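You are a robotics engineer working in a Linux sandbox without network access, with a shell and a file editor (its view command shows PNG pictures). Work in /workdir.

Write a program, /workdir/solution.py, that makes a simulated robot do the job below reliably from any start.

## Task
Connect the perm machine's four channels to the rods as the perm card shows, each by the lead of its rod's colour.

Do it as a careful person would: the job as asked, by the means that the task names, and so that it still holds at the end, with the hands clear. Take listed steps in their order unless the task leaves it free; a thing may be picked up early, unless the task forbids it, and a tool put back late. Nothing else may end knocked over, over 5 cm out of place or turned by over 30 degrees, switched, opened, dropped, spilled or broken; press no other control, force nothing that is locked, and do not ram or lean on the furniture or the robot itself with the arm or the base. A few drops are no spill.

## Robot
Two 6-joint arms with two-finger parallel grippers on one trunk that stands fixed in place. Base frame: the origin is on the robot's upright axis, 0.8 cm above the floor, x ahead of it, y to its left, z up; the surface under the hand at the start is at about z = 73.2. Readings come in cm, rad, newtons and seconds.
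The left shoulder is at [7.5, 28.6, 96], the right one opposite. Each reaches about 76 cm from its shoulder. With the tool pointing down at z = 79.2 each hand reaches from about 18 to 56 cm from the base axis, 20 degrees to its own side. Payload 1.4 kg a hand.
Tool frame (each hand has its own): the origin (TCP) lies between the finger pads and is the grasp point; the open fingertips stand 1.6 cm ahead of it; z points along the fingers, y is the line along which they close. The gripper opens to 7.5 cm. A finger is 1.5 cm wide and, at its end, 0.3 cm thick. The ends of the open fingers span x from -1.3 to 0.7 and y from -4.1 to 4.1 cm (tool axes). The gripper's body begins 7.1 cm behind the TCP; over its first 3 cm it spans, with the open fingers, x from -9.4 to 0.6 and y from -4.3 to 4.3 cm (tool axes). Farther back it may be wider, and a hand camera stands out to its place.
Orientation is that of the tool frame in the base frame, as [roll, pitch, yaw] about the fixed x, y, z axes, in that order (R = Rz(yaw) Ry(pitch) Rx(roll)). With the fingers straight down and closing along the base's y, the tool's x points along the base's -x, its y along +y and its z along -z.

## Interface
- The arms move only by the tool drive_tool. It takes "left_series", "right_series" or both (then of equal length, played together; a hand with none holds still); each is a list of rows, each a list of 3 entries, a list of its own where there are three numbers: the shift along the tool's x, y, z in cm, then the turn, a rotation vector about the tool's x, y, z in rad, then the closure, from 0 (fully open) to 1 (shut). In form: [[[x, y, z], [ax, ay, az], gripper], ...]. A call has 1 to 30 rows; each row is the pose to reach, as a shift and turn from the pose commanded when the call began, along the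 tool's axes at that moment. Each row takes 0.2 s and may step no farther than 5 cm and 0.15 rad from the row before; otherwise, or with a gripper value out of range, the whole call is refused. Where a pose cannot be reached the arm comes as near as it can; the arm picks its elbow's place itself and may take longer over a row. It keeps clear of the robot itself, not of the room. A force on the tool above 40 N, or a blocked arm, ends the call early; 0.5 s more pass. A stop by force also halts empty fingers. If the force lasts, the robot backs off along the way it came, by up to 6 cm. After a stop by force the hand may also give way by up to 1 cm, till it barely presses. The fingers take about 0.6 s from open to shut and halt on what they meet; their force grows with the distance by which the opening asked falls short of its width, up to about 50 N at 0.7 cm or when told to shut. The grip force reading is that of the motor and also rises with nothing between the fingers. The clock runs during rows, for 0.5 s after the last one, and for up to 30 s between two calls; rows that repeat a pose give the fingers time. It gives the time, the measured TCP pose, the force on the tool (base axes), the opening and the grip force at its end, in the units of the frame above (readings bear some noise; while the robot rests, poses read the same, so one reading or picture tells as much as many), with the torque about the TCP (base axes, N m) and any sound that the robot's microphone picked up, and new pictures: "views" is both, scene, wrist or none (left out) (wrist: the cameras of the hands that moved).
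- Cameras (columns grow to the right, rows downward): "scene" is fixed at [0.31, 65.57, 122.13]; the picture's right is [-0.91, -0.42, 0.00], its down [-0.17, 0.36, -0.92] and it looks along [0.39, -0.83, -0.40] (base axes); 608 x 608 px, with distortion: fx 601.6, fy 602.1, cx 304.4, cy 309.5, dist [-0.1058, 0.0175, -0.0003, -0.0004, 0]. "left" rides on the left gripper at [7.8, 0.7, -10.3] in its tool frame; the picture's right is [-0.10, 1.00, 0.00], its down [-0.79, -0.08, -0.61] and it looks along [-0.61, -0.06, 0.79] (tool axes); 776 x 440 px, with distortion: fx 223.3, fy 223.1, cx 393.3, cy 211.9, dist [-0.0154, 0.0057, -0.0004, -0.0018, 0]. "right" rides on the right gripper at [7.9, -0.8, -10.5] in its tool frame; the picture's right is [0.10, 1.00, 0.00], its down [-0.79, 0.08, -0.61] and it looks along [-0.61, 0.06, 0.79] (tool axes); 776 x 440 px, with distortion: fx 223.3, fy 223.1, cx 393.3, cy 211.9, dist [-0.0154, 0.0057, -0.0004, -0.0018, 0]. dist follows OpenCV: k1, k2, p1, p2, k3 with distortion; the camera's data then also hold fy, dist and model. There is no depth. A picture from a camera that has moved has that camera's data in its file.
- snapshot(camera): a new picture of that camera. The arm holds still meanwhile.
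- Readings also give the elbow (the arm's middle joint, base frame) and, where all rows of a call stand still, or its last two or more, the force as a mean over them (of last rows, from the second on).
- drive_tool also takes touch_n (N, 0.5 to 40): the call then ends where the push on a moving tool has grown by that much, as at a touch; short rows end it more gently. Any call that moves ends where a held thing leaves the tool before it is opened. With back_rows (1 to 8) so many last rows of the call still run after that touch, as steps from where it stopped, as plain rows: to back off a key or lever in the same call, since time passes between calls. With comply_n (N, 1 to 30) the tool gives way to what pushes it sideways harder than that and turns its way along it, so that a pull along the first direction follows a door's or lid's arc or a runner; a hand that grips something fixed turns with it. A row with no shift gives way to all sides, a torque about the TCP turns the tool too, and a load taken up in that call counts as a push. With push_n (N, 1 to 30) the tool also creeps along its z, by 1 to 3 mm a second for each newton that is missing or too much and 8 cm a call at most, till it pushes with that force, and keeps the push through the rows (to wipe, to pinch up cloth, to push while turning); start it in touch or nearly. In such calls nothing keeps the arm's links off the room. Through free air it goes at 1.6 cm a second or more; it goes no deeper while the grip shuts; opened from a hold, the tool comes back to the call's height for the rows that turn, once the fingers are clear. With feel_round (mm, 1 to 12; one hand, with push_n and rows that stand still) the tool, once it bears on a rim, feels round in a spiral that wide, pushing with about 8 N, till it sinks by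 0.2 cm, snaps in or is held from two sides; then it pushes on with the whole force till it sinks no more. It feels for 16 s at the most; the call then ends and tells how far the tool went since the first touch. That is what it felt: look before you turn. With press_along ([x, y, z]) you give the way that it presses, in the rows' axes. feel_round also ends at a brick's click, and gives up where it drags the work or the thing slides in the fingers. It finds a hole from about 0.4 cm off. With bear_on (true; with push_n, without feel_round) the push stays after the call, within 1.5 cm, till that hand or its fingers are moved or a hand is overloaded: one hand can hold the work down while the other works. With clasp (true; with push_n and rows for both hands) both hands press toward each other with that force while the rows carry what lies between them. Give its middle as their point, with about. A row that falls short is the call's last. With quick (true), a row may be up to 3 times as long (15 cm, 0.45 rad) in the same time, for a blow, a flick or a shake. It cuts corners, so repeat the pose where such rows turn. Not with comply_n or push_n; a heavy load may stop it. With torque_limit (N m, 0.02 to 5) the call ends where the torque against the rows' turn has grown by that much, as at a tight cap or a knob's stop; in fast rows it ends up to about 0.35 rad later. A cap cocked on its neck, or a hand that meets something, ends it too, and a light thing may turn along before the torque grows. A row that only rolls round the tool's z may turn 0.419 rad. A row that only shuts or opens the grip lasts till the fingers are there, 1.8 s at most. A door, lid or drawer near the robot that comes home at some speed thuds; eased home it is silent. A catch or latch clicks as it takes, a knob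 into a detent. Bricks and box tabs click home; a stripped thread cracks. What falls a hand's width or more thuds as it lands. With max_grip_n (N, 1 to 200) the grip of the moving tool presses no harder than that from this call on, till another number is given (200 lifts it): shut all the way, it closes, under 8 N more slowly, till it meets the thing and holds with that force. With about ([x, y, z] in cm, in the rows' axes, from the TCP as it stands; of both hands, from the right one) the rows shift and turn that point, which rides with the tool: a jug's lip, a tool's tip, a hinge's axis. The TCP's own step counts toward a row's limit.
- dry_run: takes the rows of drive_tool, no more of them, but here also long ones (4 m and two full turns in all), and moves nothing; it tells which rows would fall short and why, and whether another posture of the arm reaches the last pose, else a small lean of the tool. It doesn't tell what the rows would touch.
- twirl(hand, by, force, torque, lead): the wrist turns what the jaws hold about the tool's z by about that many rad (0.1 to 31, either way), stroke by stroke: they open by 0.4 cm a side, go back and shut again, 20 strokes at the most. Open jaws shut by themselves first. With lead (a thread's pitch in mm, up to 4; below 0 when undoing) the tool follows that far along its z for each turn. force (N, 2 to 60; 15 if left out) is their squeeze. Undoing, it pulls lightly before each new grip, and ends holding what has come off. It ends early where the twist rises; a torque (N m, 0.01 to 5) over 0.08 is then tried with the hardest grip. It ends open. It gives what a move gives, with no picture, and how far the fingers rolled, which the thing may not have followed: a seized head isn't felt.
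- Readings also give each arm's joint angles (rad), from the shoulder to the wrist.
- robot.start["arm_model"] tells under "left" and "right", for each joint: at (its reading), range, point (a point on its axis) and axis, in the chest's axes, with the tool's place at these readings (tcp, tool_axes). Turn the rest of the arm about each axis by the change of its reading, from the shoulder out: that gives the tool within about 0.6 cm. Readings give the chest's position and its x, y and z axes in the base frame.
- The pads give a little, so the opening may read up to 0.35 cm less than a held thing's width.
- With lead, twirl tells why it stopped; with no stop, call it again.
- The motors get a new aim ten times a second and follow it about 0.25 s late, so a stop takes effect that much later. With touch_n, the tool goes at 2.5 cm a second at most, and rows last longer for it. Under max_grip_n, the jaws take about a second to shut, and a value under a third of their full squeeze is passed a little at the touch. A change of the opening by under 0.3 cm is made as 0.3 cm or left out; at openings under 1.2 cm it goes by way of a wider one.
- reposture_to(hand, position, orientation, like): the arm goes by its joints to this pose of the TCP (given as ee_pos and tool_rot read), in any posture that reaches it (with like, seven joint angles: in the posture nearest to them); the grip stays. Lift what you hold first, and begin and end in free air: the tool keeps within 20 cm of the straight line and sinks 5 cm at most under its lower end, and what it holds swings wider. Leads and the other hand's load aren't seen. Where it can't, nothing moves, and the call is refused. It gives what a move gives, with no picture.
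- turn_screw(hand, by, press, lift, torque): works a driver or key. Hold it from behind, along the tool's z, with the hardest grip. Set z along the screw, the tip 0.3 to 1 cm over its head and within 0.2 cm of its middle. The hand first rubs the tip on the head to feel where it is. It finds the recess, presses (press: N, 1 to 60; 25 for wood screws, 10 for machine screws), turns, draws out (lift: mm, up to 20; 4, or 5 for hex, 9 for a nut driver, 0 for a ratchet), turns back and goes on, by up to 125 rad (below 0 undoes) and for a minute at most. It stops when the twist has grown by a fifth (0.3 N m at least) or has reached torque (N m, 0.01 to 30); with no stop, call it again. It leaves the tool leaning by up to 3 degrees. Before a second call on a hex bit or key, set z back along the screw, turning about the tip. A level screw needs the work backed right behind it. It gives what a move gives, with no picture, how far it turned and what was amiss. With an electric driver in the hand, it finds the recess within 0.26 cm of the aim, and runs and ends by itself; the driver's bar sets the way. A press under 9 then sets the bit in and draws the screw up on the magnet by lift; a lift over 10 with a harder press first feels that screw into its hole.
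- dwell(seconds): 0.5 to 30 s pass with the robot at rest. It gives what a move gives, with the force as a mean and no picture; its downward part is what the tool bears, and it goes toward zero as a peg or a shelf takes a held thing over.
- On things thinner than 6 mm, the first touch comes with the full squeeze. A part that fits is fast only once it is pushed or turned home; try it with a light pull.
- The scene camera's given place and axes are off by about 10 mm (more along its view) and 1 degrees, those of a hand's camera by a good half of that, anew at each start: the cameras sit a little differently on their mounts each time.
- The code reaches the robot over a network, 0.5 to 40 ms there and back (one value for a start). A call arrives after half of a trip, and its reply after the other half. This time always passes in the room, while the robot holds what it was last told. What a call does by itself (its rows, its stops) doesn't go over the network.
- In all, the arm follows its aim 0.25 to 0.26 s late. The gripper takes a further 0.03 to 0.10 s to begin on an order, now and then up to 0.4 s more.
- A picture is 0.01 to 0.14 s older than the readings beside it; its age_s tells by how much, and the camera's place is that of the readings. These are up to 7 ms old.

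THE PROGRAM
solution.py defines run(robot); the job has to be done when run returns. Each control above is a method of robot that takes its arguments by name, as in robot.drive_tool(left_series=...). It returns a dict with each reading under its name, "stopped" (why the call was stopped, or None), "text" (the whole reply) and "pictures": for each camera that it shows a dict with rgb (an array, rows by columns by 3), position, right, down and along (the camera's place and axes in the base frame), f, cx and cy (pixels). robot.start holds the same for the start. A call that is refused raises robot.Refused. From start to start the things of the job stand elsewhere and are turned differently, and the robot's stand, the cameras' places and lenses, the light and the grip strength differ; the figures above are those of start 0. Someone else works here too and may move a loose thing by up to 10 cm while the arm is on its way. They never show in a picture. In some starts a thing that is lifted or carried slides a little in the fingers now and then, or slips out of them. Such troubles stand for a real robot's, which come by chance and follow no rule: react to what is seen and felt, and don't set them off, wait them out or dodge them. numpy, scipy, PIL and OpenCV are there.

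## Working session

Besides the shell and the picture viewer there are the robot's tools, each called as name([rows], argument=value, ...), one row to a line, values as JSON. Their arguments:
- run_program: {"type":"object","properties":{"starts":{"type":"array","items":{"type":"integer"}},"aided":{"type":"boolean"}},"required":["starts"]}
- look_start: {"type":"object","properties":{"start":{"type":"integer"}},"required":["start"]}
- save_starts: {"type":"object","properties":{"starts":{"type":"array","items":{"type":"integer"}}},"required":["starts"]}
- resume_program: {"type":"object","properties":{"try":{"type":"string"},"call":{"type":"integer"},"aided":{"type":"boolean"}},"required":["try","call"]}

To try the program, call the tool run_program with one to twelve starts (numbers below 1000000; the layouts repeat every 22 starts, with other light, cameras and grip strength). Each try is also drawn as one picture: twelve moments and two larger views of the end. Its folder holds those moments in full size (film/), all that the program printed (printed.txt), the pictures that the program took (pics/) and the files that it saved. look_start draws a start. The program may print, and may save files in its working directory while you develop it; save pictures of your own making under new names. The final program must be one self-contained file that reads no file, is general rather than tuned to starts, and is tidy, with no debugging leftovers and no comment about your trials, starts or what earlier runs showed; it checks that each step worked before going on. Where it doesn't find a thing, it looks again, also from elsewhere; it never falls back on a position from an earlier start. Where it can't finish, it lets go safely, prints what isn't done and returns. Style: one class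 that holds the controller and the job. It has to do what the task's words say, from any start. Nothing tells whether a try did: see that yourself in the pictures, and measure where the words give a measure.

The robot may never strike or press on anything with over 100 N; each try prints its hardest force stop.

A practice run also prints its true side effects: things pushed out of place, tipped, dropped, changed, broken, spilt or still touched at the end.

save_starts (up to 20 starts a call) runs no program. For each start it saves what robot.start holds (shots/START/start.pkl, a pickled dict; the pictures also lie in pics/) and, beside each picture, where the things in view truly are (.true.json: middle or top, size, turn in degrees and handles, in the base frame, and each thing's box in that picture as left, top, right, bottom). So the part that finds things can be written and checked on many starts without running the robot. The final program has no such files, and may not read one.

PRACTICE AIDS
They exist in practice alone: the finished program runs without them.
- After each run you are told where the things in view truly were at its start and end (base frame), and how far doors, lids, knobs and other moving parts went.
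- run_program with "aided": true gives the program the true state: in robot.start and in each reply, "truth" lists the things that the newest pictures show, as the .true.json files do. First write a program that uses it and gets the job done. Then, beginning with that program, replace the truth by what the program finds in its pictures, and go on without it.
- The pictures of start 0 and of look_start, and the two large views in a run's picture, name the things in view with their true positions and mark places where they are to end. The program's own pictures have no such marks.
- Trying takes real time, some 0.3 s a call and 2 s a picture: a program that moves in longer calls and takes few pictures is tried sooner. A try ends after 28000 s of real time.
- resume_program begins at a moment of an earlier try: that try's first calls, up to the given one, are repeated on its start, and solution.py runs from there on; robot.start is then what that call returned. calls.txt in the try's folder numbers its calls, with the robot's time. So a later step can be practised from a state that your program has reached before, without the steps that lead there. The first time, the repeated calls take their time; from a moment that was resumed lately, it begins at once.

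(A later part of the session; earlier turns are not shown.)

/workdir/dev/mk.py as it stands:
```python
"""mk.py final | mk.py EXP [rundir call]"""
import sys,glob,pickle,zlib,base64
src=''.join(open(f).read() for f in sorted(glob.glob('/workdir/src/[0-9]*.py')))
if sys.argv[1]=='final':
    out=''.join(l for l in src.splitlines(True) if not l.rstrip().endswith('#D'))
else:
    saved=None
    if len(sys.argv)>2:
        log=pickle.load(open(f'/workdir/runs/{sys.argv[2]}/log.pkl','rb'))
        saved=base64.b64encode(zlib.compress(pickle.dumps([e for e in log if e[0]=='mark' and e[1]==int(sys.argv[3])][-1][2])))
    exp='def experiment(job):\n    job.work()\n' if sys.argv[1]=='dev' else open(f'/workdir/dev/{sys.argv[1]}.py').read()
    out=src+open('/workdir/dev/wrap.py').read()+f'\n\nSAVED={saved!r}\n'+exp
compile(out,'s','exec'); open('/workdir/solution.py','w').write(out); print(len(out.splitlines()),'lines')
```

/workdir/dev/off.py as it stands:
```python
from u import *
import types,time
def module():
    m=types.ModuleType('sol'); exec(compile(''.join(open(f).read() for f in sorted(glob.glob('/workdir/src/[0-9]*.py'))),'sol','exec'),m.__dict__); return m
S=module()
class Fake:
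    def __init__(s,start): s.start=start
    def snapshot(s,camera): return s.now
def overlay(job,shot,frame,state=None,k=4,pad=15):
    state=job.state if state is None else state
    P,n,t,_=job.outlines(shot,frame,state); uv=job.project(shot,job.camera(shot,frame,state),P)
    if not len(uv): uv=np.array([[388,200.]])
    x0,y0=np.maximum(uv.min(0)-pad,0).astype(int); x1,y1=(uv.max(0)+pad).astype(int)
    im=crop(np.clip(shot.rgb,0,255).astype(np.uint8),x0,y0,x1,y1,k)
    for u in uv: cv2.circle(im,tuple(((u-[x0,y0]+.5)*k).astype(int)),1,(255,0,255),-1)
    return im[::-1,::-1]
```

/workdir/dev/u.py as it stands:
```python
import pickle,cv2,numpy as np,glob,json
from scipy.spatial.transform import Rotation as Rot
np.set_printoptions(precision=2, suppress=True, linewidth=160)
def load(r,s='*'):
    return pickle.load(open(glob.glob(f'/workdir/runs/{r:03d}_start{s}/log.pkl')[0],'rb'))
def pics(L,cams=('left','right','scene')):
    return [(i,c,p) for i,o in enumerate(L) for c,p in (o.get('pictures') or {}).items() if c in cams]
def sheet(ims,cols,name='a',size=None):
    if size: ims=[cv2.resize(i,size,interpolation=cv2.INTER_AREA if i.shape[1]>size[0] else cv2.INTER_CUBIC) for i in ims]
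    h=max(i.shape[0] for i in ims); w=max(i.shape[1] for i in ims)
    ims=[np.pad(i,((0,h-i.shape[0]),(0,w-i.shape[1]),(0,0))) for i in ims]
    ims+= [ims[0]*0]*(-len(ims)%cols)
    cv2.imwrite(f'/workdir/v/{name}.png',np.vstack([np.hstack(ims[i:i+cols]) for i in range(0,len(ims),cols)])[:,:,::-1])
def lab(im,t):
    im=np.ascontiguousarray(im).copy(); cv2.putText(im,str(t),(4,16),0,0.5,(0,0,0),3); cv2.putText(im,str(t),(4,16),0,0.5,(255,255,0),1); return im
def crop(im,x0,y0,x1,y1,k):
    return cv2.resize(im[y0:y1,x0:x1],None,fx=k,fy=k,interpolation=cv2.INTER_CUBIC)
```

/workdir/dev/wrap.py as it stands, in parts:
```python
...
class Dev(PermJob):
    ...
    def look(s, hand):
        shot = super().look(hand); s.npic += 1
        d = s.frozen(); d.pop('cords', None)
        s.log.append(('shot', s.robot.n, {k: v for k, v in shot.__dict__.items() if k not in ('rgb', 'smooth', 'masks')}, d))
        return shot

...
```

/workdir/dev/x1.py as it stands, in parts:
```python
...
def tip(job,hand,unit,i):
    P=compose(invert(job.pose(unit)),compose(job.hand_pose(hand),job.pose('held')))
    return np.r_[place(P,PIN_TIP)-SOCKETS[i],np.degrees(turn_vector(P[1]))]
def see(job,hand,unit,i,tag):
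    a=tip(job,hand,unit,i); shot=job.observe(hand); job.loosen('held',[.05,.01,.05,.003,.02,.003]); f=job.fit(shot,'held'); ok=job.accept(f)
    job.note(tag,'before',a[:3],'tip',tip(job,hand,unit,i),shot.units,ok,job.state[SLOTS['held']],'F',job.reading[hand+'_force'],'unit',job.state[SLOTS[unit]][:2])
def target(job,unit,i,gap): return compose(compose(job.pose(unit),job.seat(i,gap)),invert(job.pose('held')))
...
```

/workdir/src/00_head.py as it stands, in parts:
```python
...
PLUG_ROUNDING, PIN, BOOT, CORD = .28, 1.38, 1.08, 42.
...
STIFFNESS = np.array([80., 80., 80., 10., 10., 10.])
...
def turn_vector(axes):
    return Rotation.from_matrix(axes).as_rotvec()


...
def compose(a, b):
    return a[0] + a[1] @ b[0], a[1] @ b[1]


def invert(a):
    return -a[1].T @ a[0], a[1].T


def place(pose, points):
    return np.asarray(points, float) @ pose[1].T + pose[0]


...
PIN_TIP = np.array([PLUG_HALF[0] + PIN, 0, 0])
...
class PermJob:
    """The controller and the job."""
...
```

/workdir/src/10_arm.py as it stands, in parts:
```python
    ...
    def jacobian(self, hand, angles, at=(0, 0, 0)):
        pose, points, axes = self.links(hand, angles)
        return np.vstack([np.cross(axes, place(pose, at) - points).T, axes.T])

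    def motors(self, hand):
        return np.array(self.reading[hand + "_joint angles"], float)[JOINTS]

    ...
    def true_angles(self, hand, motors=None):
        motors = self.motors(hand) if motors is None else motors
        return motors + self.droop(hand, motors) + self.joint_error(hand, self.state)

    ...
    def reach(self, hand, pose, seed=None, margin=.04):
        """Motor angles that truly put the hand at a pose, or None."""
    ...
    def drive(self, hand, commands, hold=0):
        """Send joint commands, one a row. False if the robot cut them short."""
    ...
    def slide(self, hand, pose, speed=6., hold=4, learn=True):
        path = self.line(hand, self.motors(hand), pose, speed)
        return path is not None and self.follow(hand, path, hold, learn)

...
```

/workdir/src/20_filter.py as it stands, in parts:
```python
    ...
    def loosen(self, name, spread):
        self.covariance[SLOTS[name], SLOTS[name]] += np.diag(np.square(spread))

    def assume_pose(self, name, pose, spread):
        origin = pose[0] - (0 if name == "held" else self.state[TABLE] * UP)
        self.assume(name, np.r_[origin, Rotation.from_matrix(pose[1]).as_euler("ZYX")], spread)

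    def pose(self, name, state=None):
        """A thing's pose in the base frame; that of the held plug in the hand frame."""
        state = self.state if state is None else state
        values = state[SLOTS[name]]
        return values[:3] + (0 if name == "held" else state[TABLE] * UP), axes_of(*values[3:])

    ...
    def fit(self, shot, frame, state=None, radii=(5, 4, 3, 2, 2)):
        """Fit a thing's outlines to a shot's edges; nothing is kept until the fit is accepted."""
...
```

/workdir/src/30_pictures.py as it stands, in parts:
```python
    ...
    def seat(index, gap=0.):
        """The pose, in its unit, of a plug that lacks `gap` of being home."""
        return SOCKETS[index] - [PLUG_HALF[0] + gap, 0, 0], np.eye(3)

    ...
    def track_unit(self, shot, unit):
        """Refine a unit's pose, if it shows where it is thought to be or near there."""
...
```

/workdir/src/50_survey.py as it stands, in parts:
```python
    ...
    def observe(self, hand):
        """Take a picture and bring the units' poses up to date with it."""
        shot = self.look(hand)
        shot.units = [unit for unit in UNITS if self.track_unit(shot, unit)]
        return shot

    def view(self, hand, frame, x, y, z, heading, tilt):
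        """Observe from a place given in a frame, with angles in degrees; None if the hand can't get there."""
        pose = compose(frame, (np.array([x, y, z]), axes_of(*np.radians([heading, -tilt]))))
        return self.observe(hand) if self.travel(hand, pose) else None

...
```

run_program(starts=[0], aided=true)

```text
start 0: the program ran to its end; ended at 175 s after 106 calls; force stops 0; side effects: none; picture: runs/007_start0/film.png
truly, at the start (base frame, cm): red lead middle [31.9, -18.0, 73.5]; red plug middle [28.3, 5.0, 73.9], turned -171.0 degrees; red plug middle [35.2, -41.0, 73.9], turned -171.0 degrees; blue lead middle [33.8, -3.5, 73.5]; blue plug middle [30.8, 19.6, 73.9], turned -173.0 degrees; blue plug middle [36.6, -26.6, 73.9], turned -173.0 degrees; yellow lead middle [45.5, -21.0, 73.5]; yellow plug middle [38.6, 1.2, 73.9], turned -163.0 degrees; yellow plug middle [52.3, -43.3, 73.9], turned -163.0 degrees; green lead middle [40.8, -8.8, 73.5]; green plug middle [37.8, 14.3, 73.9], turned -173.0 degrees; green plug middle [43.4, -32.0, 73.9], turned -173.0 degrees; perm machine middle [52.7, 3.3, 79.0], turned -81.0 degrees; perm rod holder middle [54.0, -22.1, 76.6], turned -85.0 degrees
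truly, at the end (base frame, cm): red lead middle [28.1, -4.4, 73.9]; red plug middle [28.2, 8.8, 73.9], turned 124.0 degrees; red plug middle [46.3, -5.1, 77.4], turned -80.0 degrees; blue lead middle [33.8, -3.5, 73.5]; blue plug middle [30.8, 19.6, 73.9], turned -173.0 degrees; blue plug middle [36.6, -26.6, 73.9], turned -173.0 degrees; yellow lead middle [45.5, -21.0, 73.5]; yellow plug middle [38.6, 1.2, 73.9], turned -163.0 degrees; yellow plug middle [52.3, -43.3, 73.9], turned -163.0 degrees; green lead middle [38.0, -4.6, 74.6]; green plug middle [38.0, 14.9, 73.9], turned -156.0 degrees; green plug middle [46.7, -14.7, 77.6], turned -86.0 degrees; perm rod holder middle [54.7, -21.7, 76.6], turned -90.0 degrees; perm machine middle [52.7, 3.3, 79.0], turned -81.0 degrees
```

```bash
cd /workdir/dev && cat ../runs/007_start0/notes.txt; cat >> off.py <<'E'
class Run:
    def __init__(s,r,st='*'):
        s.dir=sorted(glob.glob(f'/workdir/runs/{r:03d}_start{st}'))[0]; s.log=pickle.load(open(s.dir+'/log.pkl','rb'))
        s.shots=[e for e in s.log if e[0]=='shot']; s.moves=[e for e in s.log if e[0]=='move']
        fs=[f for f in glob.glob(s.dir+'/pics/*.png') if 'scene' not in f]
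        s.files=sorted(fs,key=lambda f:int(f.split('/')[-1].split('_')[0]))[-len(s.shots):]
    def rgb(s,i): return cv2.imread(s.files[i])[:,:,::-1]
    def at(s,i):
        _,n,meta,d=s.shots[i]; job=S.PermJob.__new__(S.PermJob); job.__dict__.update(pickle.loads(pickle.dumps(d)))
        job.robot=Fake(None); job.robot.now={'pictures':{meta['hand']:dict(rgb=s.rgb(i),f=meta['focal'][0],fy=meta['focal'][1],cx=meta['centre'][0],cy=meta['centre'][1],dist=meta['dist'])}}
        job.note=print; job.mark=print
        return job,job.look(meta['hand'])
    def show(s,idx,cols=6,box=None,k=2,name='a'):
        if box is None: sheet([lab(cv2.resize(s.rgb(i)[::-1,::-1],None,fx=k/4,fy=k/4,interpolation=cv2.INTER_AREA),i) for i in idx],cols,name)
        else: sheet([lab(crop(np.ascontiguousarray(s.rgb(i)[::-1,::-1]),*box,k),i) for i in idx],cols,name)
NEAR=(310,180,470,320)
E
python -c "
from off import *
r=Run(7); print(len(r.shots),len(r.files)); r.show(range(15,len(r.shots)),7,NEAR,1.7)"
```

```text
[c0 p-1 0s] MARK start
[c26 p11 61s] ['blue', 'green', 'yellow', 'red'] ['green', 'red', 'blue', 'yellow'] [-18.33  -2.53   6.02  -3.39 -22.64 133.54] [ 10.78   1.93  -6.19 -21.15  33.63 -12.58] 72.71
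[c26 p11 61s] MARK surveyed
[c28 p12 63s] plug [ 43.68 -31.82  73.4 ]
[c29 p12 69s] hover 6 True miss [ 0.15 -0.04  0.01  0.65 -0.43 -0.57]
[c30 p13 69s] ['holder'] 42 0.95 0.45 True [ 43.67 -31.63   0.69  -1.44   0.01  -0.  ] miss [ 0.29  0.21 -0.15  0.82 -0.78 -1.4 ]
[c31 p13 72s] hover 2 True miss [ 0.02  0.06  0.08  0.08  0.05 -0.06]
[c32 p14 72s] [] 38 0.71 1.46 True [ 43.65 -31.76   0.63  -1.44   0.01  -0.  ] miss [ 0.05  0.16  0.21  0.05 -0.03 -0.3 ]
[c33 p14 74s] hover 0 True miss [-0.29 -0.24 -0.28 -0.04  0.66 -0.1 ]
[c34 p15 74s] [] 36 0.58 2.67 False [ 43.65 -31.76   0.63  -1.44   0.01  -0.  ] miss [-0.29 -0.24 -0.28 -0.04  0.66 -0.1 ]
[c35 p15 76s] width 1.30 50.30
[c35 p15 76s] held guess [-0.02  0.29 -1.26]
[c38 p17 79s] held 37 0.65 0.76 False [-0.02  0.   -1.26  0.    0.79  0.  ] 1.30
[c39 p17 86s] True
[c40 p18 86s] far before [-4.49 -0.29 -0.29] tip [-4.42 -0.41 -0.29 -0.63  1.34 -0.09] ['machine', 'holder'] True [ 0.02  0.02 -1.32  0.    0.79 -0.  ] F [-0.4, -0.2, 3.0] unit [ 48.1  -22.61]
[c40 p18 86s] MARK far
[c42 p19 88s] 2 before [-1.96  0.15  0.14] tip [-2.    0.24  0.15  0.07 -0.49  0.4 ] ['machine', 'holder'] True [ 0.02  0.02 -1.34  0.    0.78 -0.  ] F [-3.6, -0.5, 1.7] unit [ 48.11 -22.6 ]
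[c44 p20 91s] 0.40 before [-0.38 -0.03 -0.07] tip [-0.37  0.04 -0.06  0.01 -0.05  0.08] ['machine', 'holder'] True [ 0.04  0.02 -1.36  0.    0.78 -0.  ] F [-4.4, -1.7, 1.9] unit [ 48.12 -22.59]
[c46 p21 93s] in before [-0.13  0.1  -0.23] tip [-0.18  0.11 -0.18 -0.48  0.89  0.6 ] ['machine', 'holder'] True [ 0.03  0.02 -1.36  0.    0.78 -0.01] F [-9.4, -2.0, 6.4] unit [ 48.1 -22.6]
[c48 p22 96s] F2 before [-0.08  0.07 -0.13] tip [-0.17  0.11 -0.17 -0.62  0.83  0.76] ['machine', 'holder'] True [ 0.03  0.02 -1.37  0.    0.77 -0.01] F [-12.9, -1.2, 7.9] unit [ 48.1 -22.6]
[c50 p23 98s] F4 before [-0.12  0.12 -0.13] tip [-0.17  0.12 -0.16 -0.68  0.68  0.86] ['machine', 'holder'] True [ 0.03  0.02 -1.37  0.    0.77 -0.01] F [-13.5, -2.5, 7.2] unit [ 48.1 -22.6]
[c52 p24 100s] F7 before [-0.05  0.16 -0.07] tip [-0.16  0.12 -0.14 -0.71  0.37  0.89] ['machine', 'holder'] True [ 0.03  0.02 -1.37  0.    0.76 -0.01] F [-15.7, -2.8, 6.6] unit [ 48.1 -22.6]
[c54 p25 102s] F10 before [-0.07  0.04 -0.09] tip [-0.15  0.12 -0.14 -0.72  0.48  0.9 ] ['machine', 'holder'] True [ 0.03  0.02 -1.37  0.    0.77 -0.01] F [-17.7, -1.8, 6.0] unit [ 48.09 -22.6 ]
[c56 p26 104s] F14 before [2.09 0.74 0.94] tip [ 1.89  0.74  0.7   1.32 -3.34  0.98] ['machine'] True [ 0.03  0.02 -1.37  0.01  0.77 -0.01] F [-10.2, 0.8, -6.0] unit [ 48.09 -22.58]
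[c58 p27 107s] F18 before [2.62 0.8  1.32] tip [ 2.45  0.89  1.15  2.17 -4.09  0.33] ['machine'] True [-0.01  0.02 -1.38  0.    0.77 -0.01] F [-11.8, 0.3, -4.1] unit [ 48.08 -22.56]
[c60 p28 109s] F0 before [1.53 0.75 0.13] tip [ 1.66  0.7   0.23  1.44 -1.71  0.52] ['machine'] True [-0.05  0.02 -1.38  0.01  0.78 -0.01] F [2.2, 0.4, -0.8] unit [ 48.09 -22.57]
[c68 p32 121s] plug [ 35.56 -40.81  73.27]
[c69 p32 127s] hover 6 True miss [ 0.18  0.05 -0.02  0.35 -0.6  -0.17]
[c70 p33 127s] [] 43 1.00 1.08 True [ 35.42 -40.96   0.77  -1.44  -0.02  -0.04] miss [ 0.31  0.23 -0.14  0.37 -0.61  1.2 ]
[c71 p33 130s] hover 2 True miss [-0.06 -0.02 -0.13  0.07 -0.11  0.12]
[c72 p34 130s] [] 38 1.00 0.18 True [ 35.41 -40.93   0.78  -1.43  -0.02  -0.03] miss [-0.05 -0.06 -0.14  0.07 -0.12 -0.21]
[c73 p34 132s] hover 0 True miss [-0.13  0.09  0.03  0.05  0.3   0.28]
[c74 p35 132s] [] 36 1.00 1.97 True [ 35.45 -40.92   0.77  -1.43  -0.02  -0.03] miss [-0.22  0.03  0.04  0.05  0.36 -0.07]
[c75 p35 134s] width 1.30 50.10
[c75 p35 134s] held guess [-0.09  0.18 -1.64]
[c78 p37 137s] held 36 0.81 0.08 True [-0.05  0.01 -1.68 -0.    0.78  0.  ] 1.30
[c79 p37 143s] True
[c80 p38 143s] far before [-4.14 -0.12 -0.12] tip [-4.12 -0.07 -0.05 -0.2   0.58  0.39] ['machine'] True [-0.04  0.01 -1.68 -0.01  0.78  0.  ] F [-4.2, -2.2, 1.6] unit [46.87  2.24]
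[c80 p38 143s] MARK far
[c82 p39 146s] 2 before [-2.03 -0.06  0.03] tip [-2.07  0.11  0.05 -0.28  0.1   0.49] ['machine'] True [-0.04  0.01 -1.68 -0.    0.78 -0.  ] F [-3.8, -2.8, 2.0] unit [46.87  2.24]
[c84 p40 148s] 0.40 before [-0.62  0.02 -0.11] tip [-0.56  0.09 -0.02 -0.17 -0.33  0.12] ['machine'] True [-0.03  0.02 -1.7  -0.    0.78 -0.  ] F [-5.3, -2.9, 1.3] unit [46.87  2.23]
[c86 p41 151s] in before [ 0.22 -0.05 -0.04] tip [ 0.23  0.03  0.04 -0.69  0.74  0.56] ['machine'] True [-0.03  0.02 -1.7  -0.    0.78 -0.  ] F [-7.7, -3.2, 4.2] unit [46.87  2.22]
[c88 p42 153s] F2 before [ 0.27 -0.08  0.04] tip [ 0.23  0.03  0.04 -0.86  0.73  0.58] ['machine'] True [-0.04  0.03 -1.7  -0.    0.78 -0.01] F [-7.4, -2.6, 3.8] unit [46.87  2.22]
[c90 p43 156s] F4 before [0.4  0.11 0.17] tip [ 0.29  0.04  0.05 -0.78  0.77  0.66] ['machine'] True [-0.03  0.03 -1.7   0.    0.78 -0.01] F [-9.9, -3.3, 2.6] unit [46.87  2.22]
[c92 p44 158s] F7 before [ 0.47 -0.01  0.09] tip [ 0.39  0.05  0.03 -0.89  0.64  0.7 ] ['machine'] True [-0.03  0.03 -1.71  0.    0.78 -0.01] F [-11.6, -4.0, 1.1] unit [46.87  2.22]
[c94 p45 160s] F10 before [ 0.81 -0.02  0.13] tip [ 0.66  0.06  0.04 -0.81  0.47  0.68] ['machine'] True [-0.03  0.03 -1.7   0.    0.78 -0.01] F [-11.2, -2.6, 0.1] unit [46.87  2.23]
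[c96 p46 162s] F14 before [0.86 0.05 0.18] tip [ 0.68  0.05  0.04 -0.92  0.52  0.7 ] ['machine'] True [-0.05  0.03 -1.68  0.    0.79 -0.01] F [-12.9, -2.2, -0.3] unit [46.87  2.24]
[c98 p47 165s] F18 before [0.86 0.09 0.11] tip [ 0.78  0.08  0.04 -0.99  0.3   0.72] ['machine'] True [-0.04  0.04 -1.69  0.01  0.79 -0.01] F [-17.4, -4.7, 0.3] unit [46.87  2.24]
[c100 p48 167s] F0 before [ 0.49  0.12 -0.18] tip [ 0.73  0.05  0.03 -1.02  0.44  0.79] ['machine'] True [-0.05  0.03 -1.67  0.01  0.79 -0.01] F [-4.5, -0.6, 2.8] unit [46.87  2.23]
52 52
```

View /workdir/v/a.png

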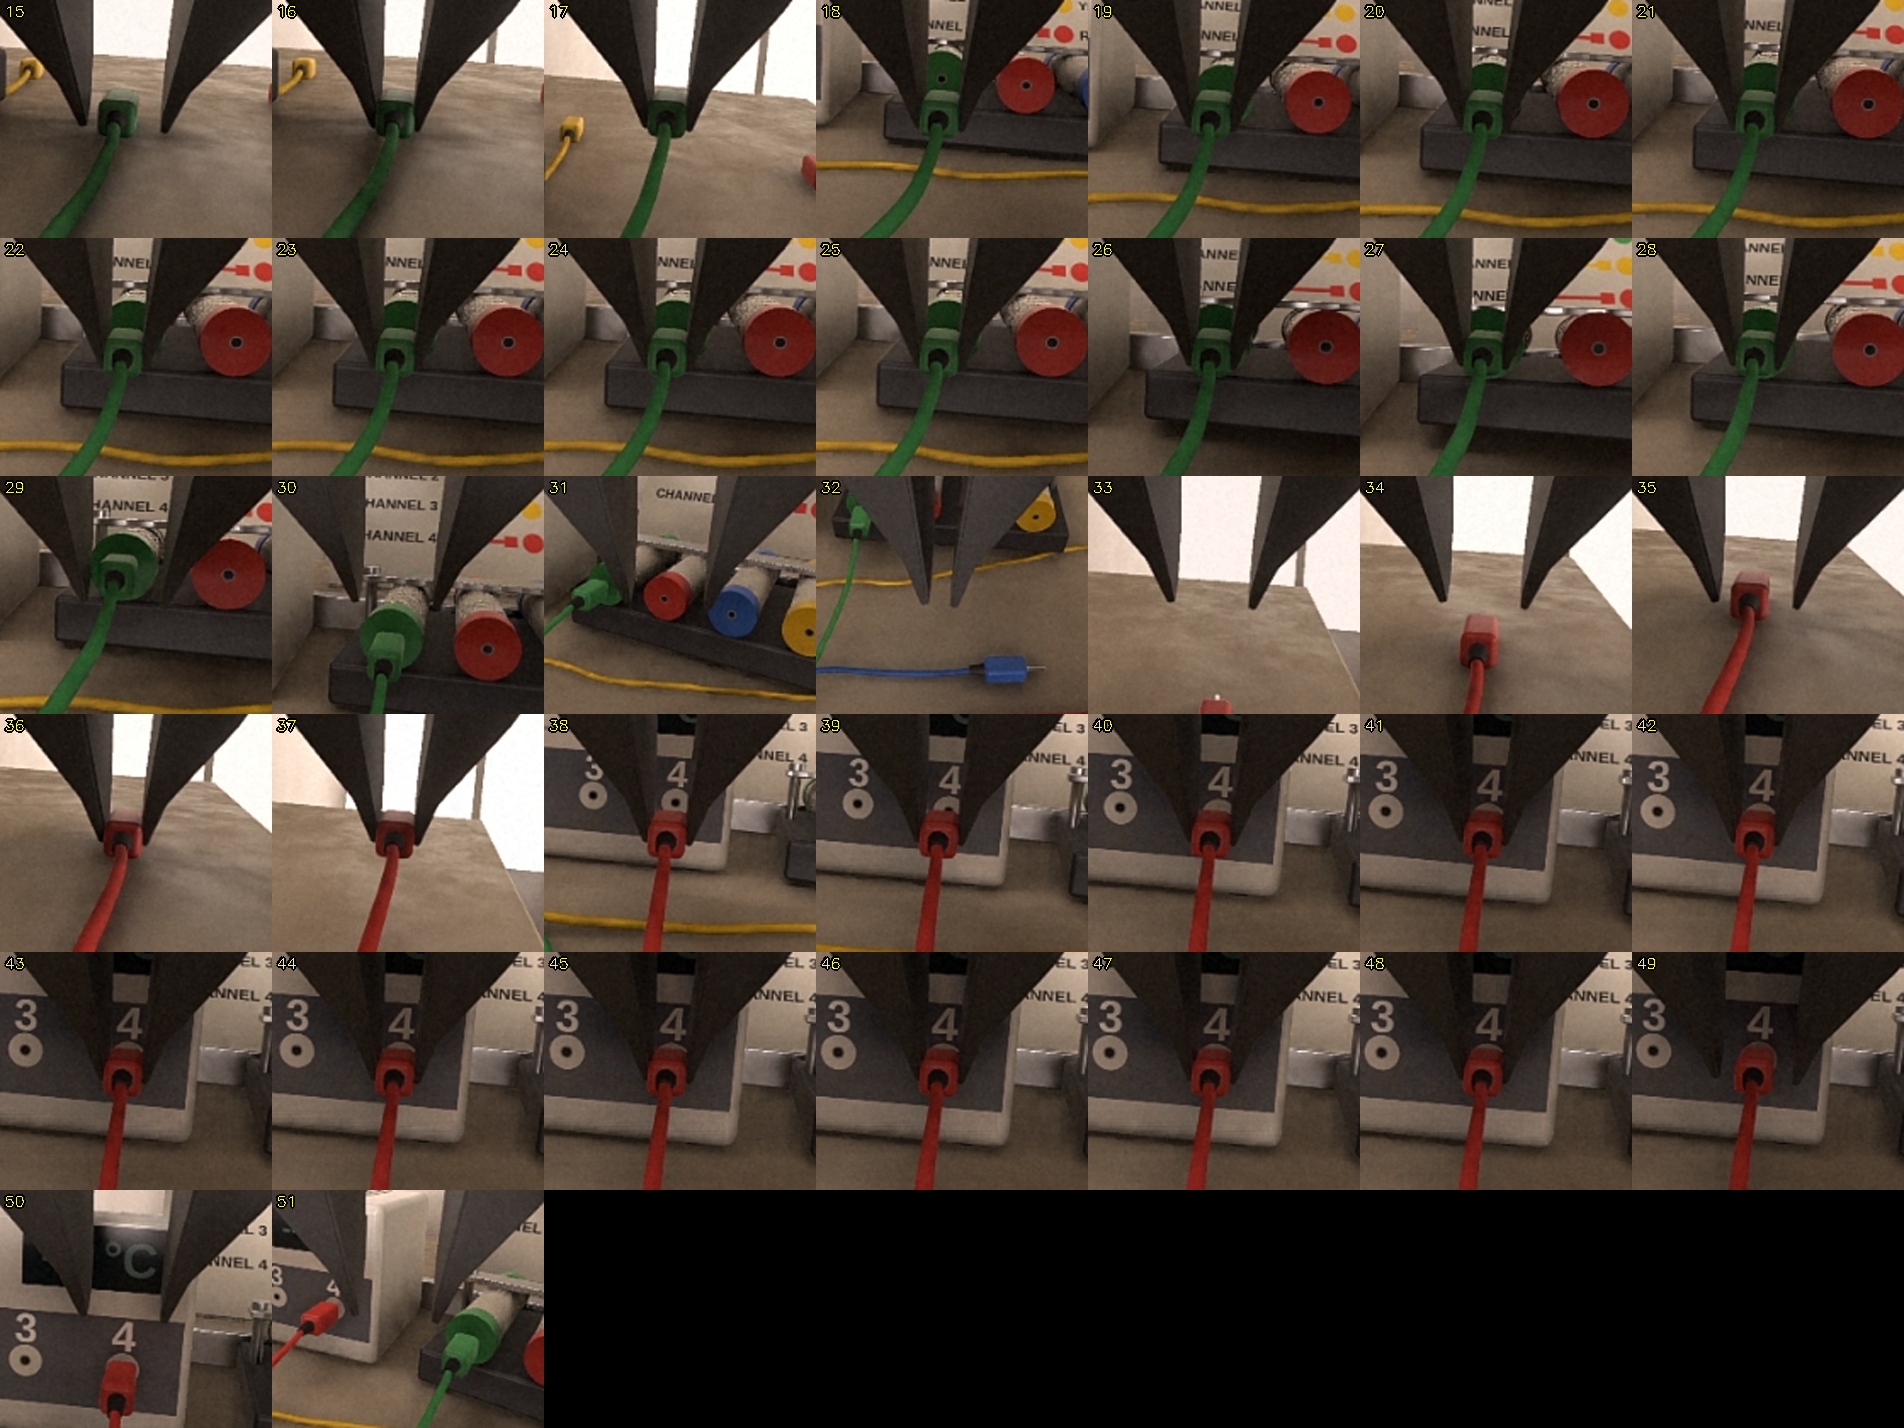

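```bash
cd /workdir/dev && cat > t11.py <<'E'
from off import *
r=Run(7); ims=[]
for i,u,k,c in ((31,'holder',0,'green'),(32,'holder',0,'green'),(51,'holder',0,'green'),(50,'machine',3,'red'),(51,'machine',3,'red')):
    job,shot=r.at(i); job.track_unit(shot,'machine')
    job.loosen('holder',[1,1,.1,.1,.01,.01]); print(job.track_unit(shot,'holder'))
    job.colour=c; job.assume_pose('plug',S.compose(job.pose(u),job.seat(k,.5)),[.5,.07,.03,.05,.05,.05])
    f=job.fit(shot,'plug'); P=S.compose(S.invert(job.pose(u,f.state)),job.pose('plug',f.state)); print(i,f.match,P[0]-job.seat(k)[0],np.degrees(S.turn_vector(P[1])))
    ims.append(overlay(job,shot,'plug',f.state,k=7,pad=18))
sheet(ims,5)
# stiffness
job,_=r.at(40); A=[];B=[]
for _,n,rd,c in r.moves:
    if 'right_mean force' not in rd: continue
    q=np.array(rd['right_joint angles'])[S.JOINTS]; J=job.jacobian('right',q); J[:3]/=100
    A.append(c['right'][0]-q); B.append(-J.T@np.r_[rd['right_mean force'],rd['right_moment']])
A=np.array(A);B=np.array(B)
for j in range(6):
    p=np.polyfit(A[:,j],B[:,j],1); print(j,p,np.std(B[:,j]-np.polyval(p,A[:,j])),np.std(B[:,j]))
print(r.moves[-1][3]['right'][1]*1000,r.moves[-1][3]['right'][2]*1000)
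for _,n,rd,c in r.moves:
    if 83<=n<=100: q=np.array(rd['right_joint angles'])[S.JOINTS]; print(n,q*1000,(c['right'][0]-q)*1000,rd['right_mean force'],rd['right_moment'])
E
python t11.py
```

```text
True
31 0.9523809523809523 [-0.6   0.01  0.  ] [ 0.13 -0.89  0.97]
FalseTraceback (most recent call last):
  File "/workdir/dev/t11.py", line 7, in <module>
    f=job.fit(shot,'plug'); P=S.compose(S.invert(job.pose(u,f.state)),job.pose('plug',f.state)); print(i,f.match,P[0]-job.seat(k)[0],np.degrees(S.turn_vector(P[1])))
                                                            ^^^^^^^
AttributeError: 'types.SimpleNamespace' object has no attribute 'state'
```

View /workdir/v/a.png

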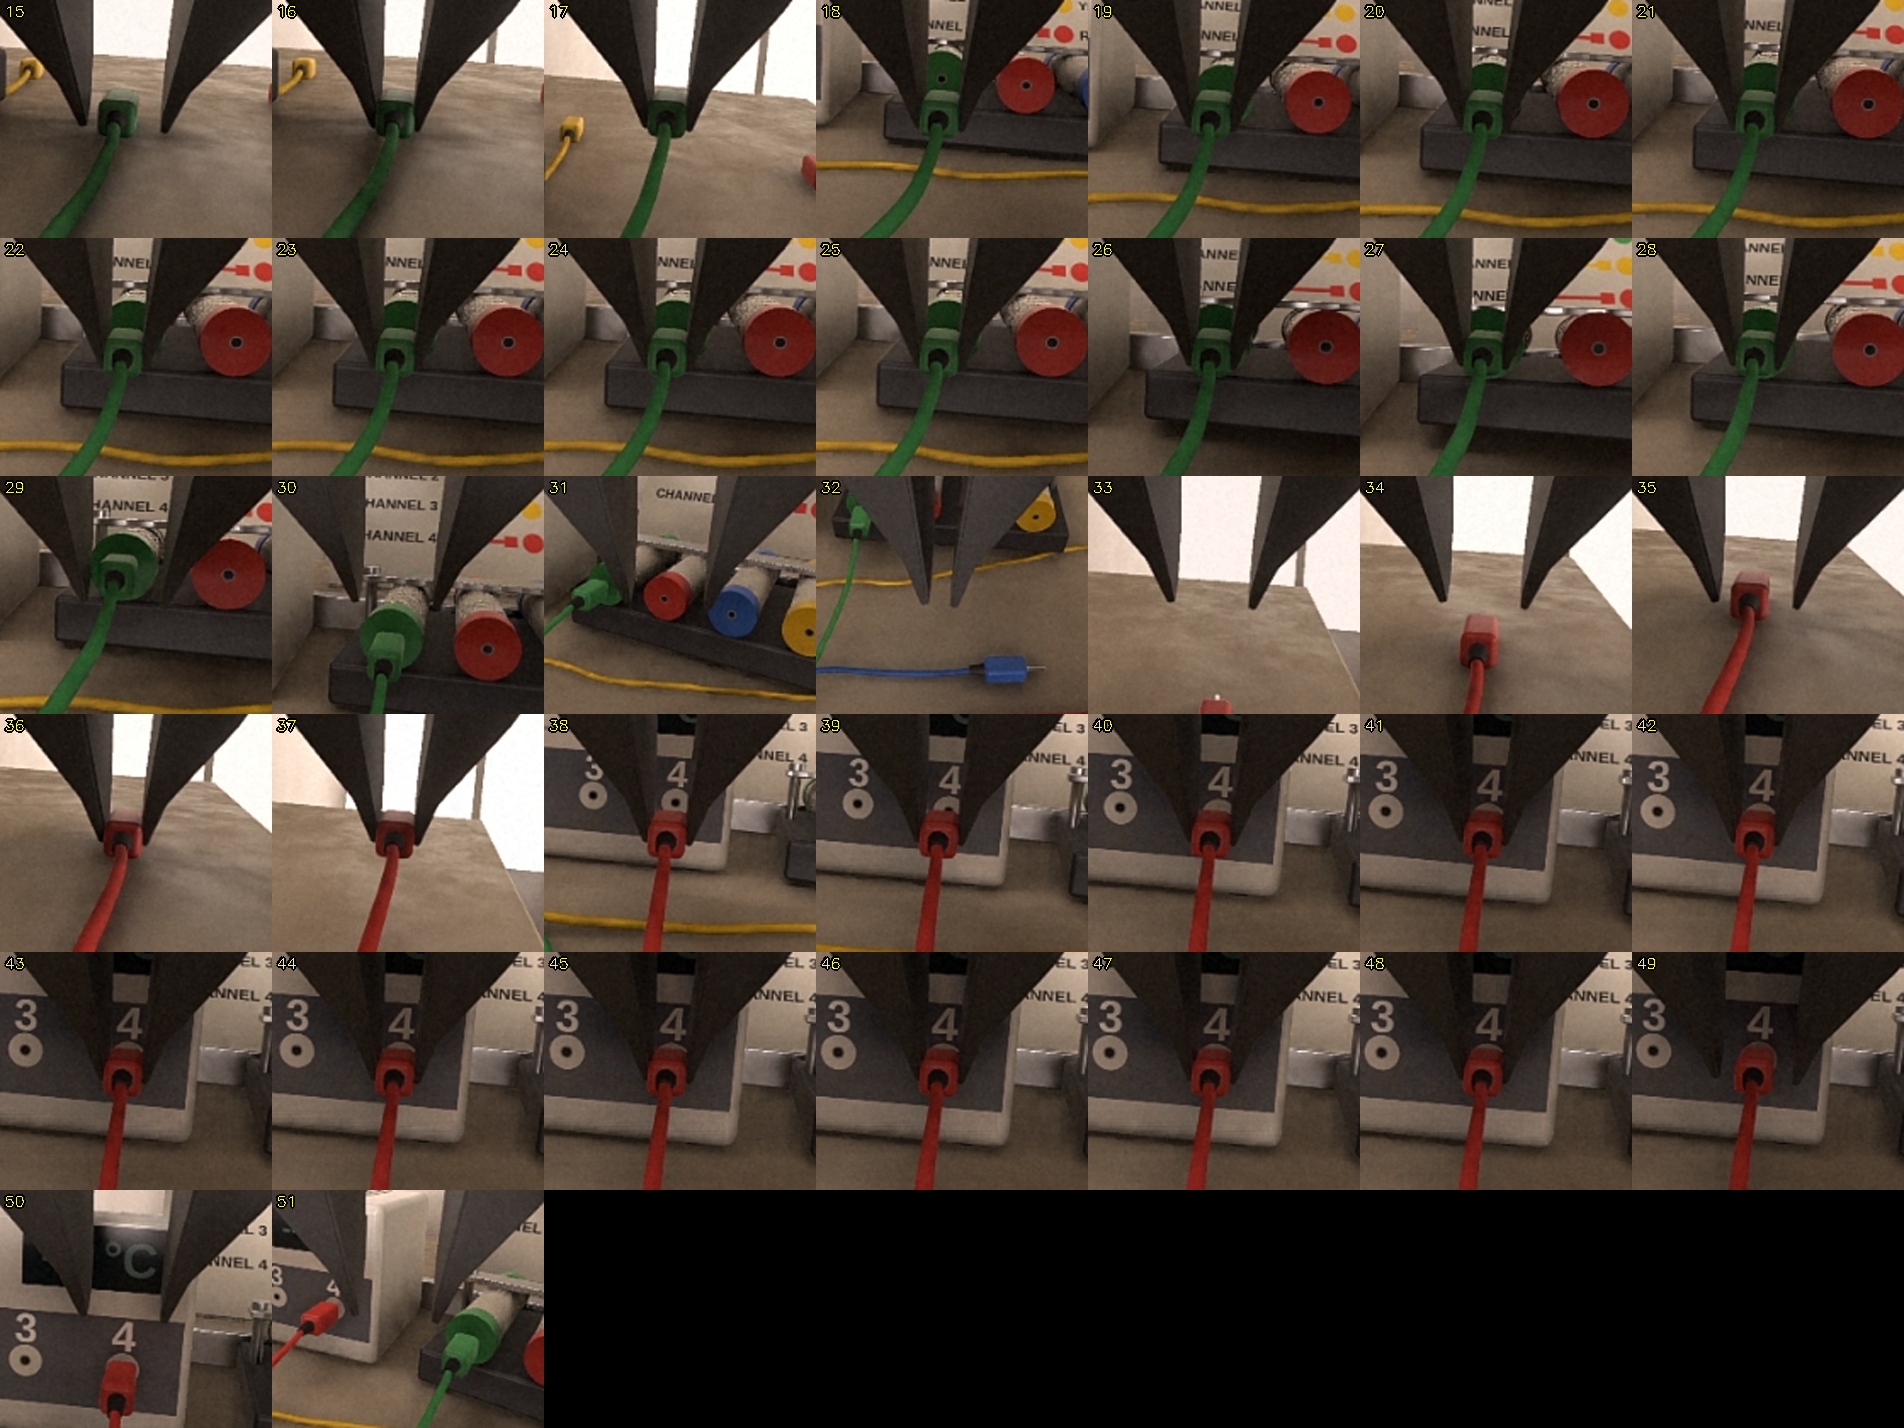

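```bash
cd /workdir/dev && sed -i "s/(32,'holder',0,'green'),//" t11.py && python t11.py
```

```text
True
31 0.9523809523809523 [-0.6   0.01  0.  ] [ 0.13 -0.89  0.97]
True
51 0.8846153846153846 [-0.6  -0.11 -0.01] [-0.68 -0.94  1.81]
True
50 1.0 [-0.53  0.01  0.01] [-0.46 -0.9   0.07]
True
51 1.0 [-0.49  0.03  0.01] [ 0.17  0.18 -0.12]
0 [59.65  0.03] 0.2470516366902692 0.6660523180853364
1 [42.57 -0.48] 0.9712195361091837 1.2087255407151427
2 [74.23 -0.17] 0.4071859628862431 2.186663307524472
3 [11.63 -0.23] 0.6352547393436543 1.1674672685715333
4 [6.75 0.03] 0.15433939642847128 0.22341531503600057
5 [6.38 0.02] 0.06744761838070651 0.08868969053590908
[ 0.42 -2.34 -4.22 -2.6   2.21  0.74] [ 6.16 20.56 14.72 13.59 12.38 10.83]
83 [ 644.  572. 2114. -253. 1871.  372.] [ -9.66  19.1  -25.05  19.35 -13.52  -9.78] [-4.58, -2.68, 1.54] [0.02, -0.04, -0.05]
85 [ 630.  588. 2065. -208. 1857.  360.] [ -9.62  26.15 -21.76  -5.57 -10.42  -7.08] [-7.61, -3.45, 3.42] [0.07, -0.15, -0.11]
87 [ 628.  588. 2065. -208. 1857.  360.] [-12.04  21.96 -30.82 -44.47   1.16  -7.1 ] [-7.5, -2.82, 3.89] [-0.04, -0.02, -0.08]
89 [ 627.  588. 2061. -209. 1854.  360.] [-15.45  17.77 -35.87 -82.38  15.73  -7.12] [-9.7, -3.51, 2.81] [-0.01, -0.02, -0.08]
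91 [ 625.  590. 2059. -213. 1854.  360.] [ -20.07    9.48  -47.46 -136.73   33.1    -7.15] [-12.13, -3.9, 2.5] [-0.08, 0.04, -0.08]
93 [ 621.  595. 2054. -222. 1854.  360.] [ -22.7    -1.81  -56.04 -186.09   50.47   -7.18] [-11.11, -2.67, -0.25] [-0.14, 0.21, -0.06]
95 [ 620.  595. 2054. -229. 1855.  361.] [ -30.52  -10.19  -74.16 -256.9    72.63   -8.22] [-13.55, -2.91, -0.46] [-0.11, 0.31, -0.06]
97 [ 620.  597. 2053. -234. 1857.  363.] [ -39.35  -20.58  -91.27 -329.71   93.78  -10.27] [-16.85, -4.55, -0.28] [-0.04, 0.42, 0.03]
99 [ 623.  597. 2058. -225. 1850.  358.] [ -2.62  17.15 -14.76  11.43  -3.42  -5.08] [-4.23, -1.81, 3.94] [0.06, -0.22, -0.02]
```

View /workdir/v/a.png

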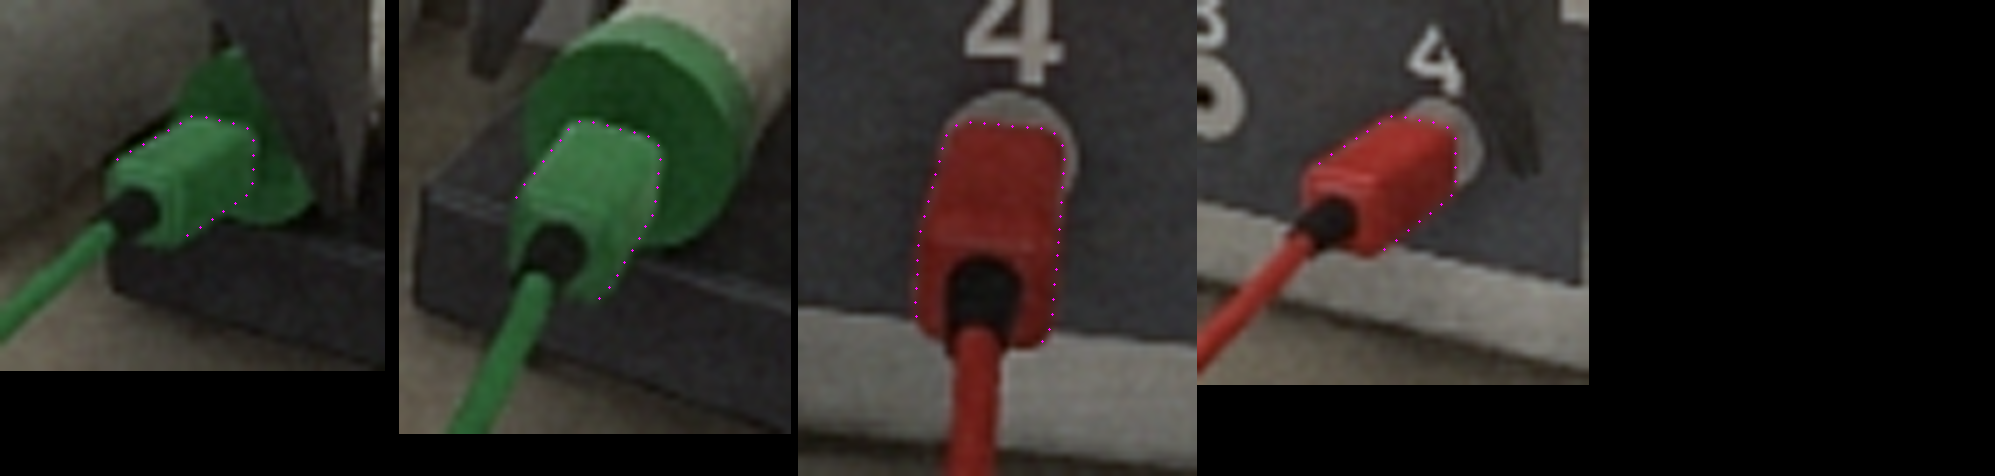

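```bash
cd /workdir/dev && python - <<'E'
s=open('x1.py').read(); s=s[:s.index('def experiment')]
open('x2.py','w').write(s+'''
def experiment(job):
    hand,unit,i='right','machine',3
    job.at_work={'left'}
    job.view('left',job.pose(unit),-7,6,16,-60,20)
    for gap in (2,.4):
        job.slide(hand,target(job,unit,i,PIN+gap),3); see(job,hand,unit,i,gap); job.observe('left')
    job.slide(hand,target(job,unit,i,PIN-.6),1.5,learn=False); see(job,hand,unit,i,'in'); job.observe('left')
    arm=job.arms[hand]; base=job.reach(hand,target(job,unit,i,.5),job.motors(hand))+arm.sag
    J=job.jacobian(hand,job.true_angles(hand),place(job.pose('held'),PIN_TIP))[:3]/100
    per=J.T@job.pose(unit)[1][:,0]/STIFFNESS
    for F in (6,9,12,16,20,25,30,34,0,-3,-5,-7,-9,-11,-13,-15,-18):
        job.drive(hand,np.linspace(arm.command,base+F*per,5)[1:],3); see(job,hand,unit,i,f'F{F}')
        if F in (12,20,34): job.observe('left')
        if tip(job,hand,unit,i)[0]<-.3: break
''')
E
python mk.py x2 007_start0 80
```

```text
908 lines
```

resume_program(try="007_start0", call=80, aided=true)

```text
start 0: the program ran to its end; ended at 154 s after 13 calls; force stops 0; side effects: perm red lead b is still touched; picture: runs/008_start0/film.png
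truly, at the start (base frame, cm): red lead middle [31.9, -18.0, 73.5]; red plug middle [28.3, 5.0, 73.9], turned -171.0 degrees; red plug middle [35.2, -41.0, 73.9], turned -171.0 degrees; blue lead middle [33.8, -3.5, 73.5]; blue plug middle [30.8, 19.6, 73.9], turned -173.0 degrees; blue plug middle [36.6, -26.6, 73.9], turned -173.0 degrees; yellow lead middle [45.5, -21.0, 73.5]; yellow plug middle [38.6, 1.2, 73.9], turned -163.0 degrees; yellow plug middle [52.3, -43.3, 73.9], turned -163.0 degrees; green lead middle [40.8, -8.8, 73.5]; green plug middle [37.8, 14.3, 73.9], turned -173.0 degrees; green plug middle [43.4, -32.0, 73.9], turned -173.0 degrees; perm machine middle [52.7, 3.3, 79.0], turned -81.0 degrees; perm rod holder middle [54.0, -22.1, 76.6], turned -85.0 degrees
truly, at the end (base frame, cm): red lead middle [25.0, -4.4, 73.0]; red plug middle [28.2, 8.8, 74.0], turned 124.0 degrees; red plug middle [41.5, -6.0, 77.3], turned -80.0 degrees; blue lead middle [33.8, -3.5, 73.5]; blue plug middle [30.8, 19.6, 73.9], turned -173.0 degrees; blue plug middle [36.6, -26.6, 73.9], turned -173.0 degrees; yellow lead middle [45.5, -21.0, 73.5]; yellow plug middle [38.6, 1.2, 73.9], turned -163.0 degrees; green lead middle [38.0, -4.6, 74.6]; green plug middle [38.0, 14.9, 73.9], turned -156.0 degrees; green plug middle [46.7, -14.7, 77.6], turned -86.0 degrees; perm machine middle [52.7, 3.3, 79.0], turned -81.0 degrees; perm rod holder middle [54.7, -21.7, 76.6], turned -90.0 degrees
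```

```bash
cd /workdir/dev && cat ../runs/008_start0/notes.txt; python -c "
from off import *
r=Run(8); print(len(r.shots),len(r.files)); r.show(range(len(r.shots)),3,None,2.5)
for m in r.moves[:3]: print(m[2]['text'][:900])"; sed -n 76,84p ../runs/007_start0/calls.txt; head -3 ../runs/008_start0/calls.txt
```

```text
[c80 p-1 143s] MARK start
[c83 p0 150s] STOP None ['right hand out of reach, approached as far as the arm can']
[c84 p1 150s] 2 before [-4.12 -0.08 -0.06] tip [-4.12 -0.05 -0.04 -0.6   0.33  0.61] ['machine'] True [-0.04  0.02 -1.68 -0.    0.78 -0.  ] F [-4.0, -2.8, 2.1] unit [46.9  2.2]
[c86 p2 151s] STOP None ['right hand out of reach, approached as far as the arm can']
[c87 p3 151s] 0.40 before [-4.12 -0.05 -0.04] tip [-4.09 -0.04 -0.05 -0.81  0.27  0.7 ] ['machine'] True [-0.03  0.03 -1.71  0.    0.78 -0.  ] F [-3.5, -2.1, 3.1] unit [46.89  2.2 ]
[c89 p4 152s] STOP None ['right hand out of reach, approached as far as the arm can']
[c90 p5 152s] in before [-4.09 -0.04 -0.05] tip [-4.1  -0.03 -0.05 -1.    0.45  0.86] ['machine'] True [-0.03  0.03 -1.7   0.01  0.78 -0.  ] F [-4.2, -3.4, 1.1] unit [46.89  2.2 ]
[c92 p6 154s] STOP None ['right hand out of reach, approached as far as the arm can']
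[c93 p7 154s] F6 before [-4.1  -0.03 -0.05] tip [-4.06 -0.02 -0.05 -1.11  0.22  0.91] ['machine'] True [-0.01  0.03 -1.74  0.01  0.77 -0.  ] F [-3.8, -1.8, 2.5] unit [46.89  2.21]
8 8
time_s: 148.9
left_ee_pos: [39.88, 6.69, 89.29]
left_tool_rot: [3.065, 0.349, 2.109]
left_force: [0.2, 1.3, 2.0]
left_mean force: [0.21, 0.8, 2.61]
left_moment: [0.01, 0.1, -0.05]
left_width: 0.84
left_finger_force: 0.1
left_joint angles: [0.616, 0.405, 0.0, 1.684, 0.702, 1.503, -0.391]
left_elbow: [16.12, 22.8, 120.3]
right_ee_pos: [40.38, -6.49, 78.13]
right_tool_rot: [3.114, 0.747, -2.984]
right_force: [-4.8, -2.2, 2.0]
right_mean force: [-3.98, -2.59, 2.08]
right_moment: [-0.02, 0.02, -0.08]
right_width: 1.3
right_finger_force: 50.5
right_joint angles: [0.688, 0.494, 0.0, 2.246, -0.283, 1.895, 0.403]
right_elbow: [17.21, -20.8, 119.2]
left joints allow a turn about the tool's z of: [0.0, -2.443]
chest position: [0.01, -0.01, 96.01]
chest axes: [[1.0, 0.0, 0.0], [0.0, 1.0, 0.0], [0.0, 0.0, 1.0]]
time_s: 149.9
left_ee_pos: [39.88, 6.69, 89.29]
left_tool_rot: [3.065, 0.349, 2.109]
left_force: [-0.1, 0.7, 2.4]
left_moment: [-0.01, 0.08, -0.05]
left_width: 0.84
left_finger_force: 0.1
left_joint angles: [0.616, 0.405, 0.0, 1.684, 0.702, 1.503, -0.391]
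left_elbow: [16.12, 22.8, 120.3]
right_ee_pos: [40.38, -6.49, 78.13]
right_tool_rot: [3.114, 0.747, -2.984]
right_force: [-4.0, -2.8, 2.1]
right_moment: [-0.09, 0.04, -0.06]
right_width: 1.3
right_finger_force: 50.2
right_joint angles: [0.688, 0.494, 0.0, 2.246, -0.283, 1.895, 0.403]
right_elbow: [17.21, -20.8, 119.2]
right hand out of reach, approached as far as the arm can: row 1 (row 1: the arm would meet the other arm; short by 0.6 cm and 0.035 rad)
right joints allow a turn about the tool's z of: [1.571, 0.0]
chest position: [0.01, -0.01, 96.01]
chest axes: [[1.0, 0.0, 0.0], [0.0, 1.0, 0.0], [0.0, 0.0, 1.0]]
time_s: 151.2
left_ee_pos: [39.88, 6.69, 89.29]
left_tool_rot: [3.065, 0.349, 2.109]
left_force: [0.3, 0.0, 1.5]
left_moment: [0.0, 0.07, -0.09]
left_width: 0.84
left_finger_force: 0.2
left_joint angles: [0.616, 0.405, 0.0, 1.684, 0.702, 1.503, -0.391]
left_elbow: [16.12, 22.8, 120.3]
right_ee_pos: [40.39, -6.49, 78.13]
right_tool_rot: [3.114, 0.747, -2.984]
right_force: [-3.5, -2.1, 3.1]
right_moment: [-0.05, 0.01, -0.08]
right_width: 1.3
right_finger_force: 49.4
right_joint angles: [0.688, 0.494, 0.0, 2.246, -0.283, 1.895, 0.403]
right_elbow: [17.21, -20.8, 119.2]
right hand out of reach, approached as far as the arm can: row 1 (row 1: the arm would meet the other arm; short by 0.9 cm and 0.017 rad)
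right joints allow a turn about the tool's z of: [1.571, 0.0]
chest position: [0.01, -0.01, 96.01]
chest axes: [[1.0, 0.0, 0.0], [0.0, 1.0, 0.0], [0.0, 0.0, 1.0]]
76 134.4 s snapshot
77 137.0 s drive_tool
78 137.0 s snapshot
79 143.3 s drive_tool
80 143.3 s snapshot
81 145.9 s drive_tool
82 146.0 s snapshot
83 148.4 s drive_tool
84 148.4 s snapshot
1 3.4 s drive_tool
2 7.5 s drive_tool
3 7.6 s snapshot
```

```bash
cd /workdir/dev && sed -i "s/job.view('left',job.pose(unit),-7,6,16,-60,20)/job.view('left',job.pose(unit),3,17,13,-30,35)/" x2.py && python mk.py x2 007_start0 80
```

```text
908 lines
```

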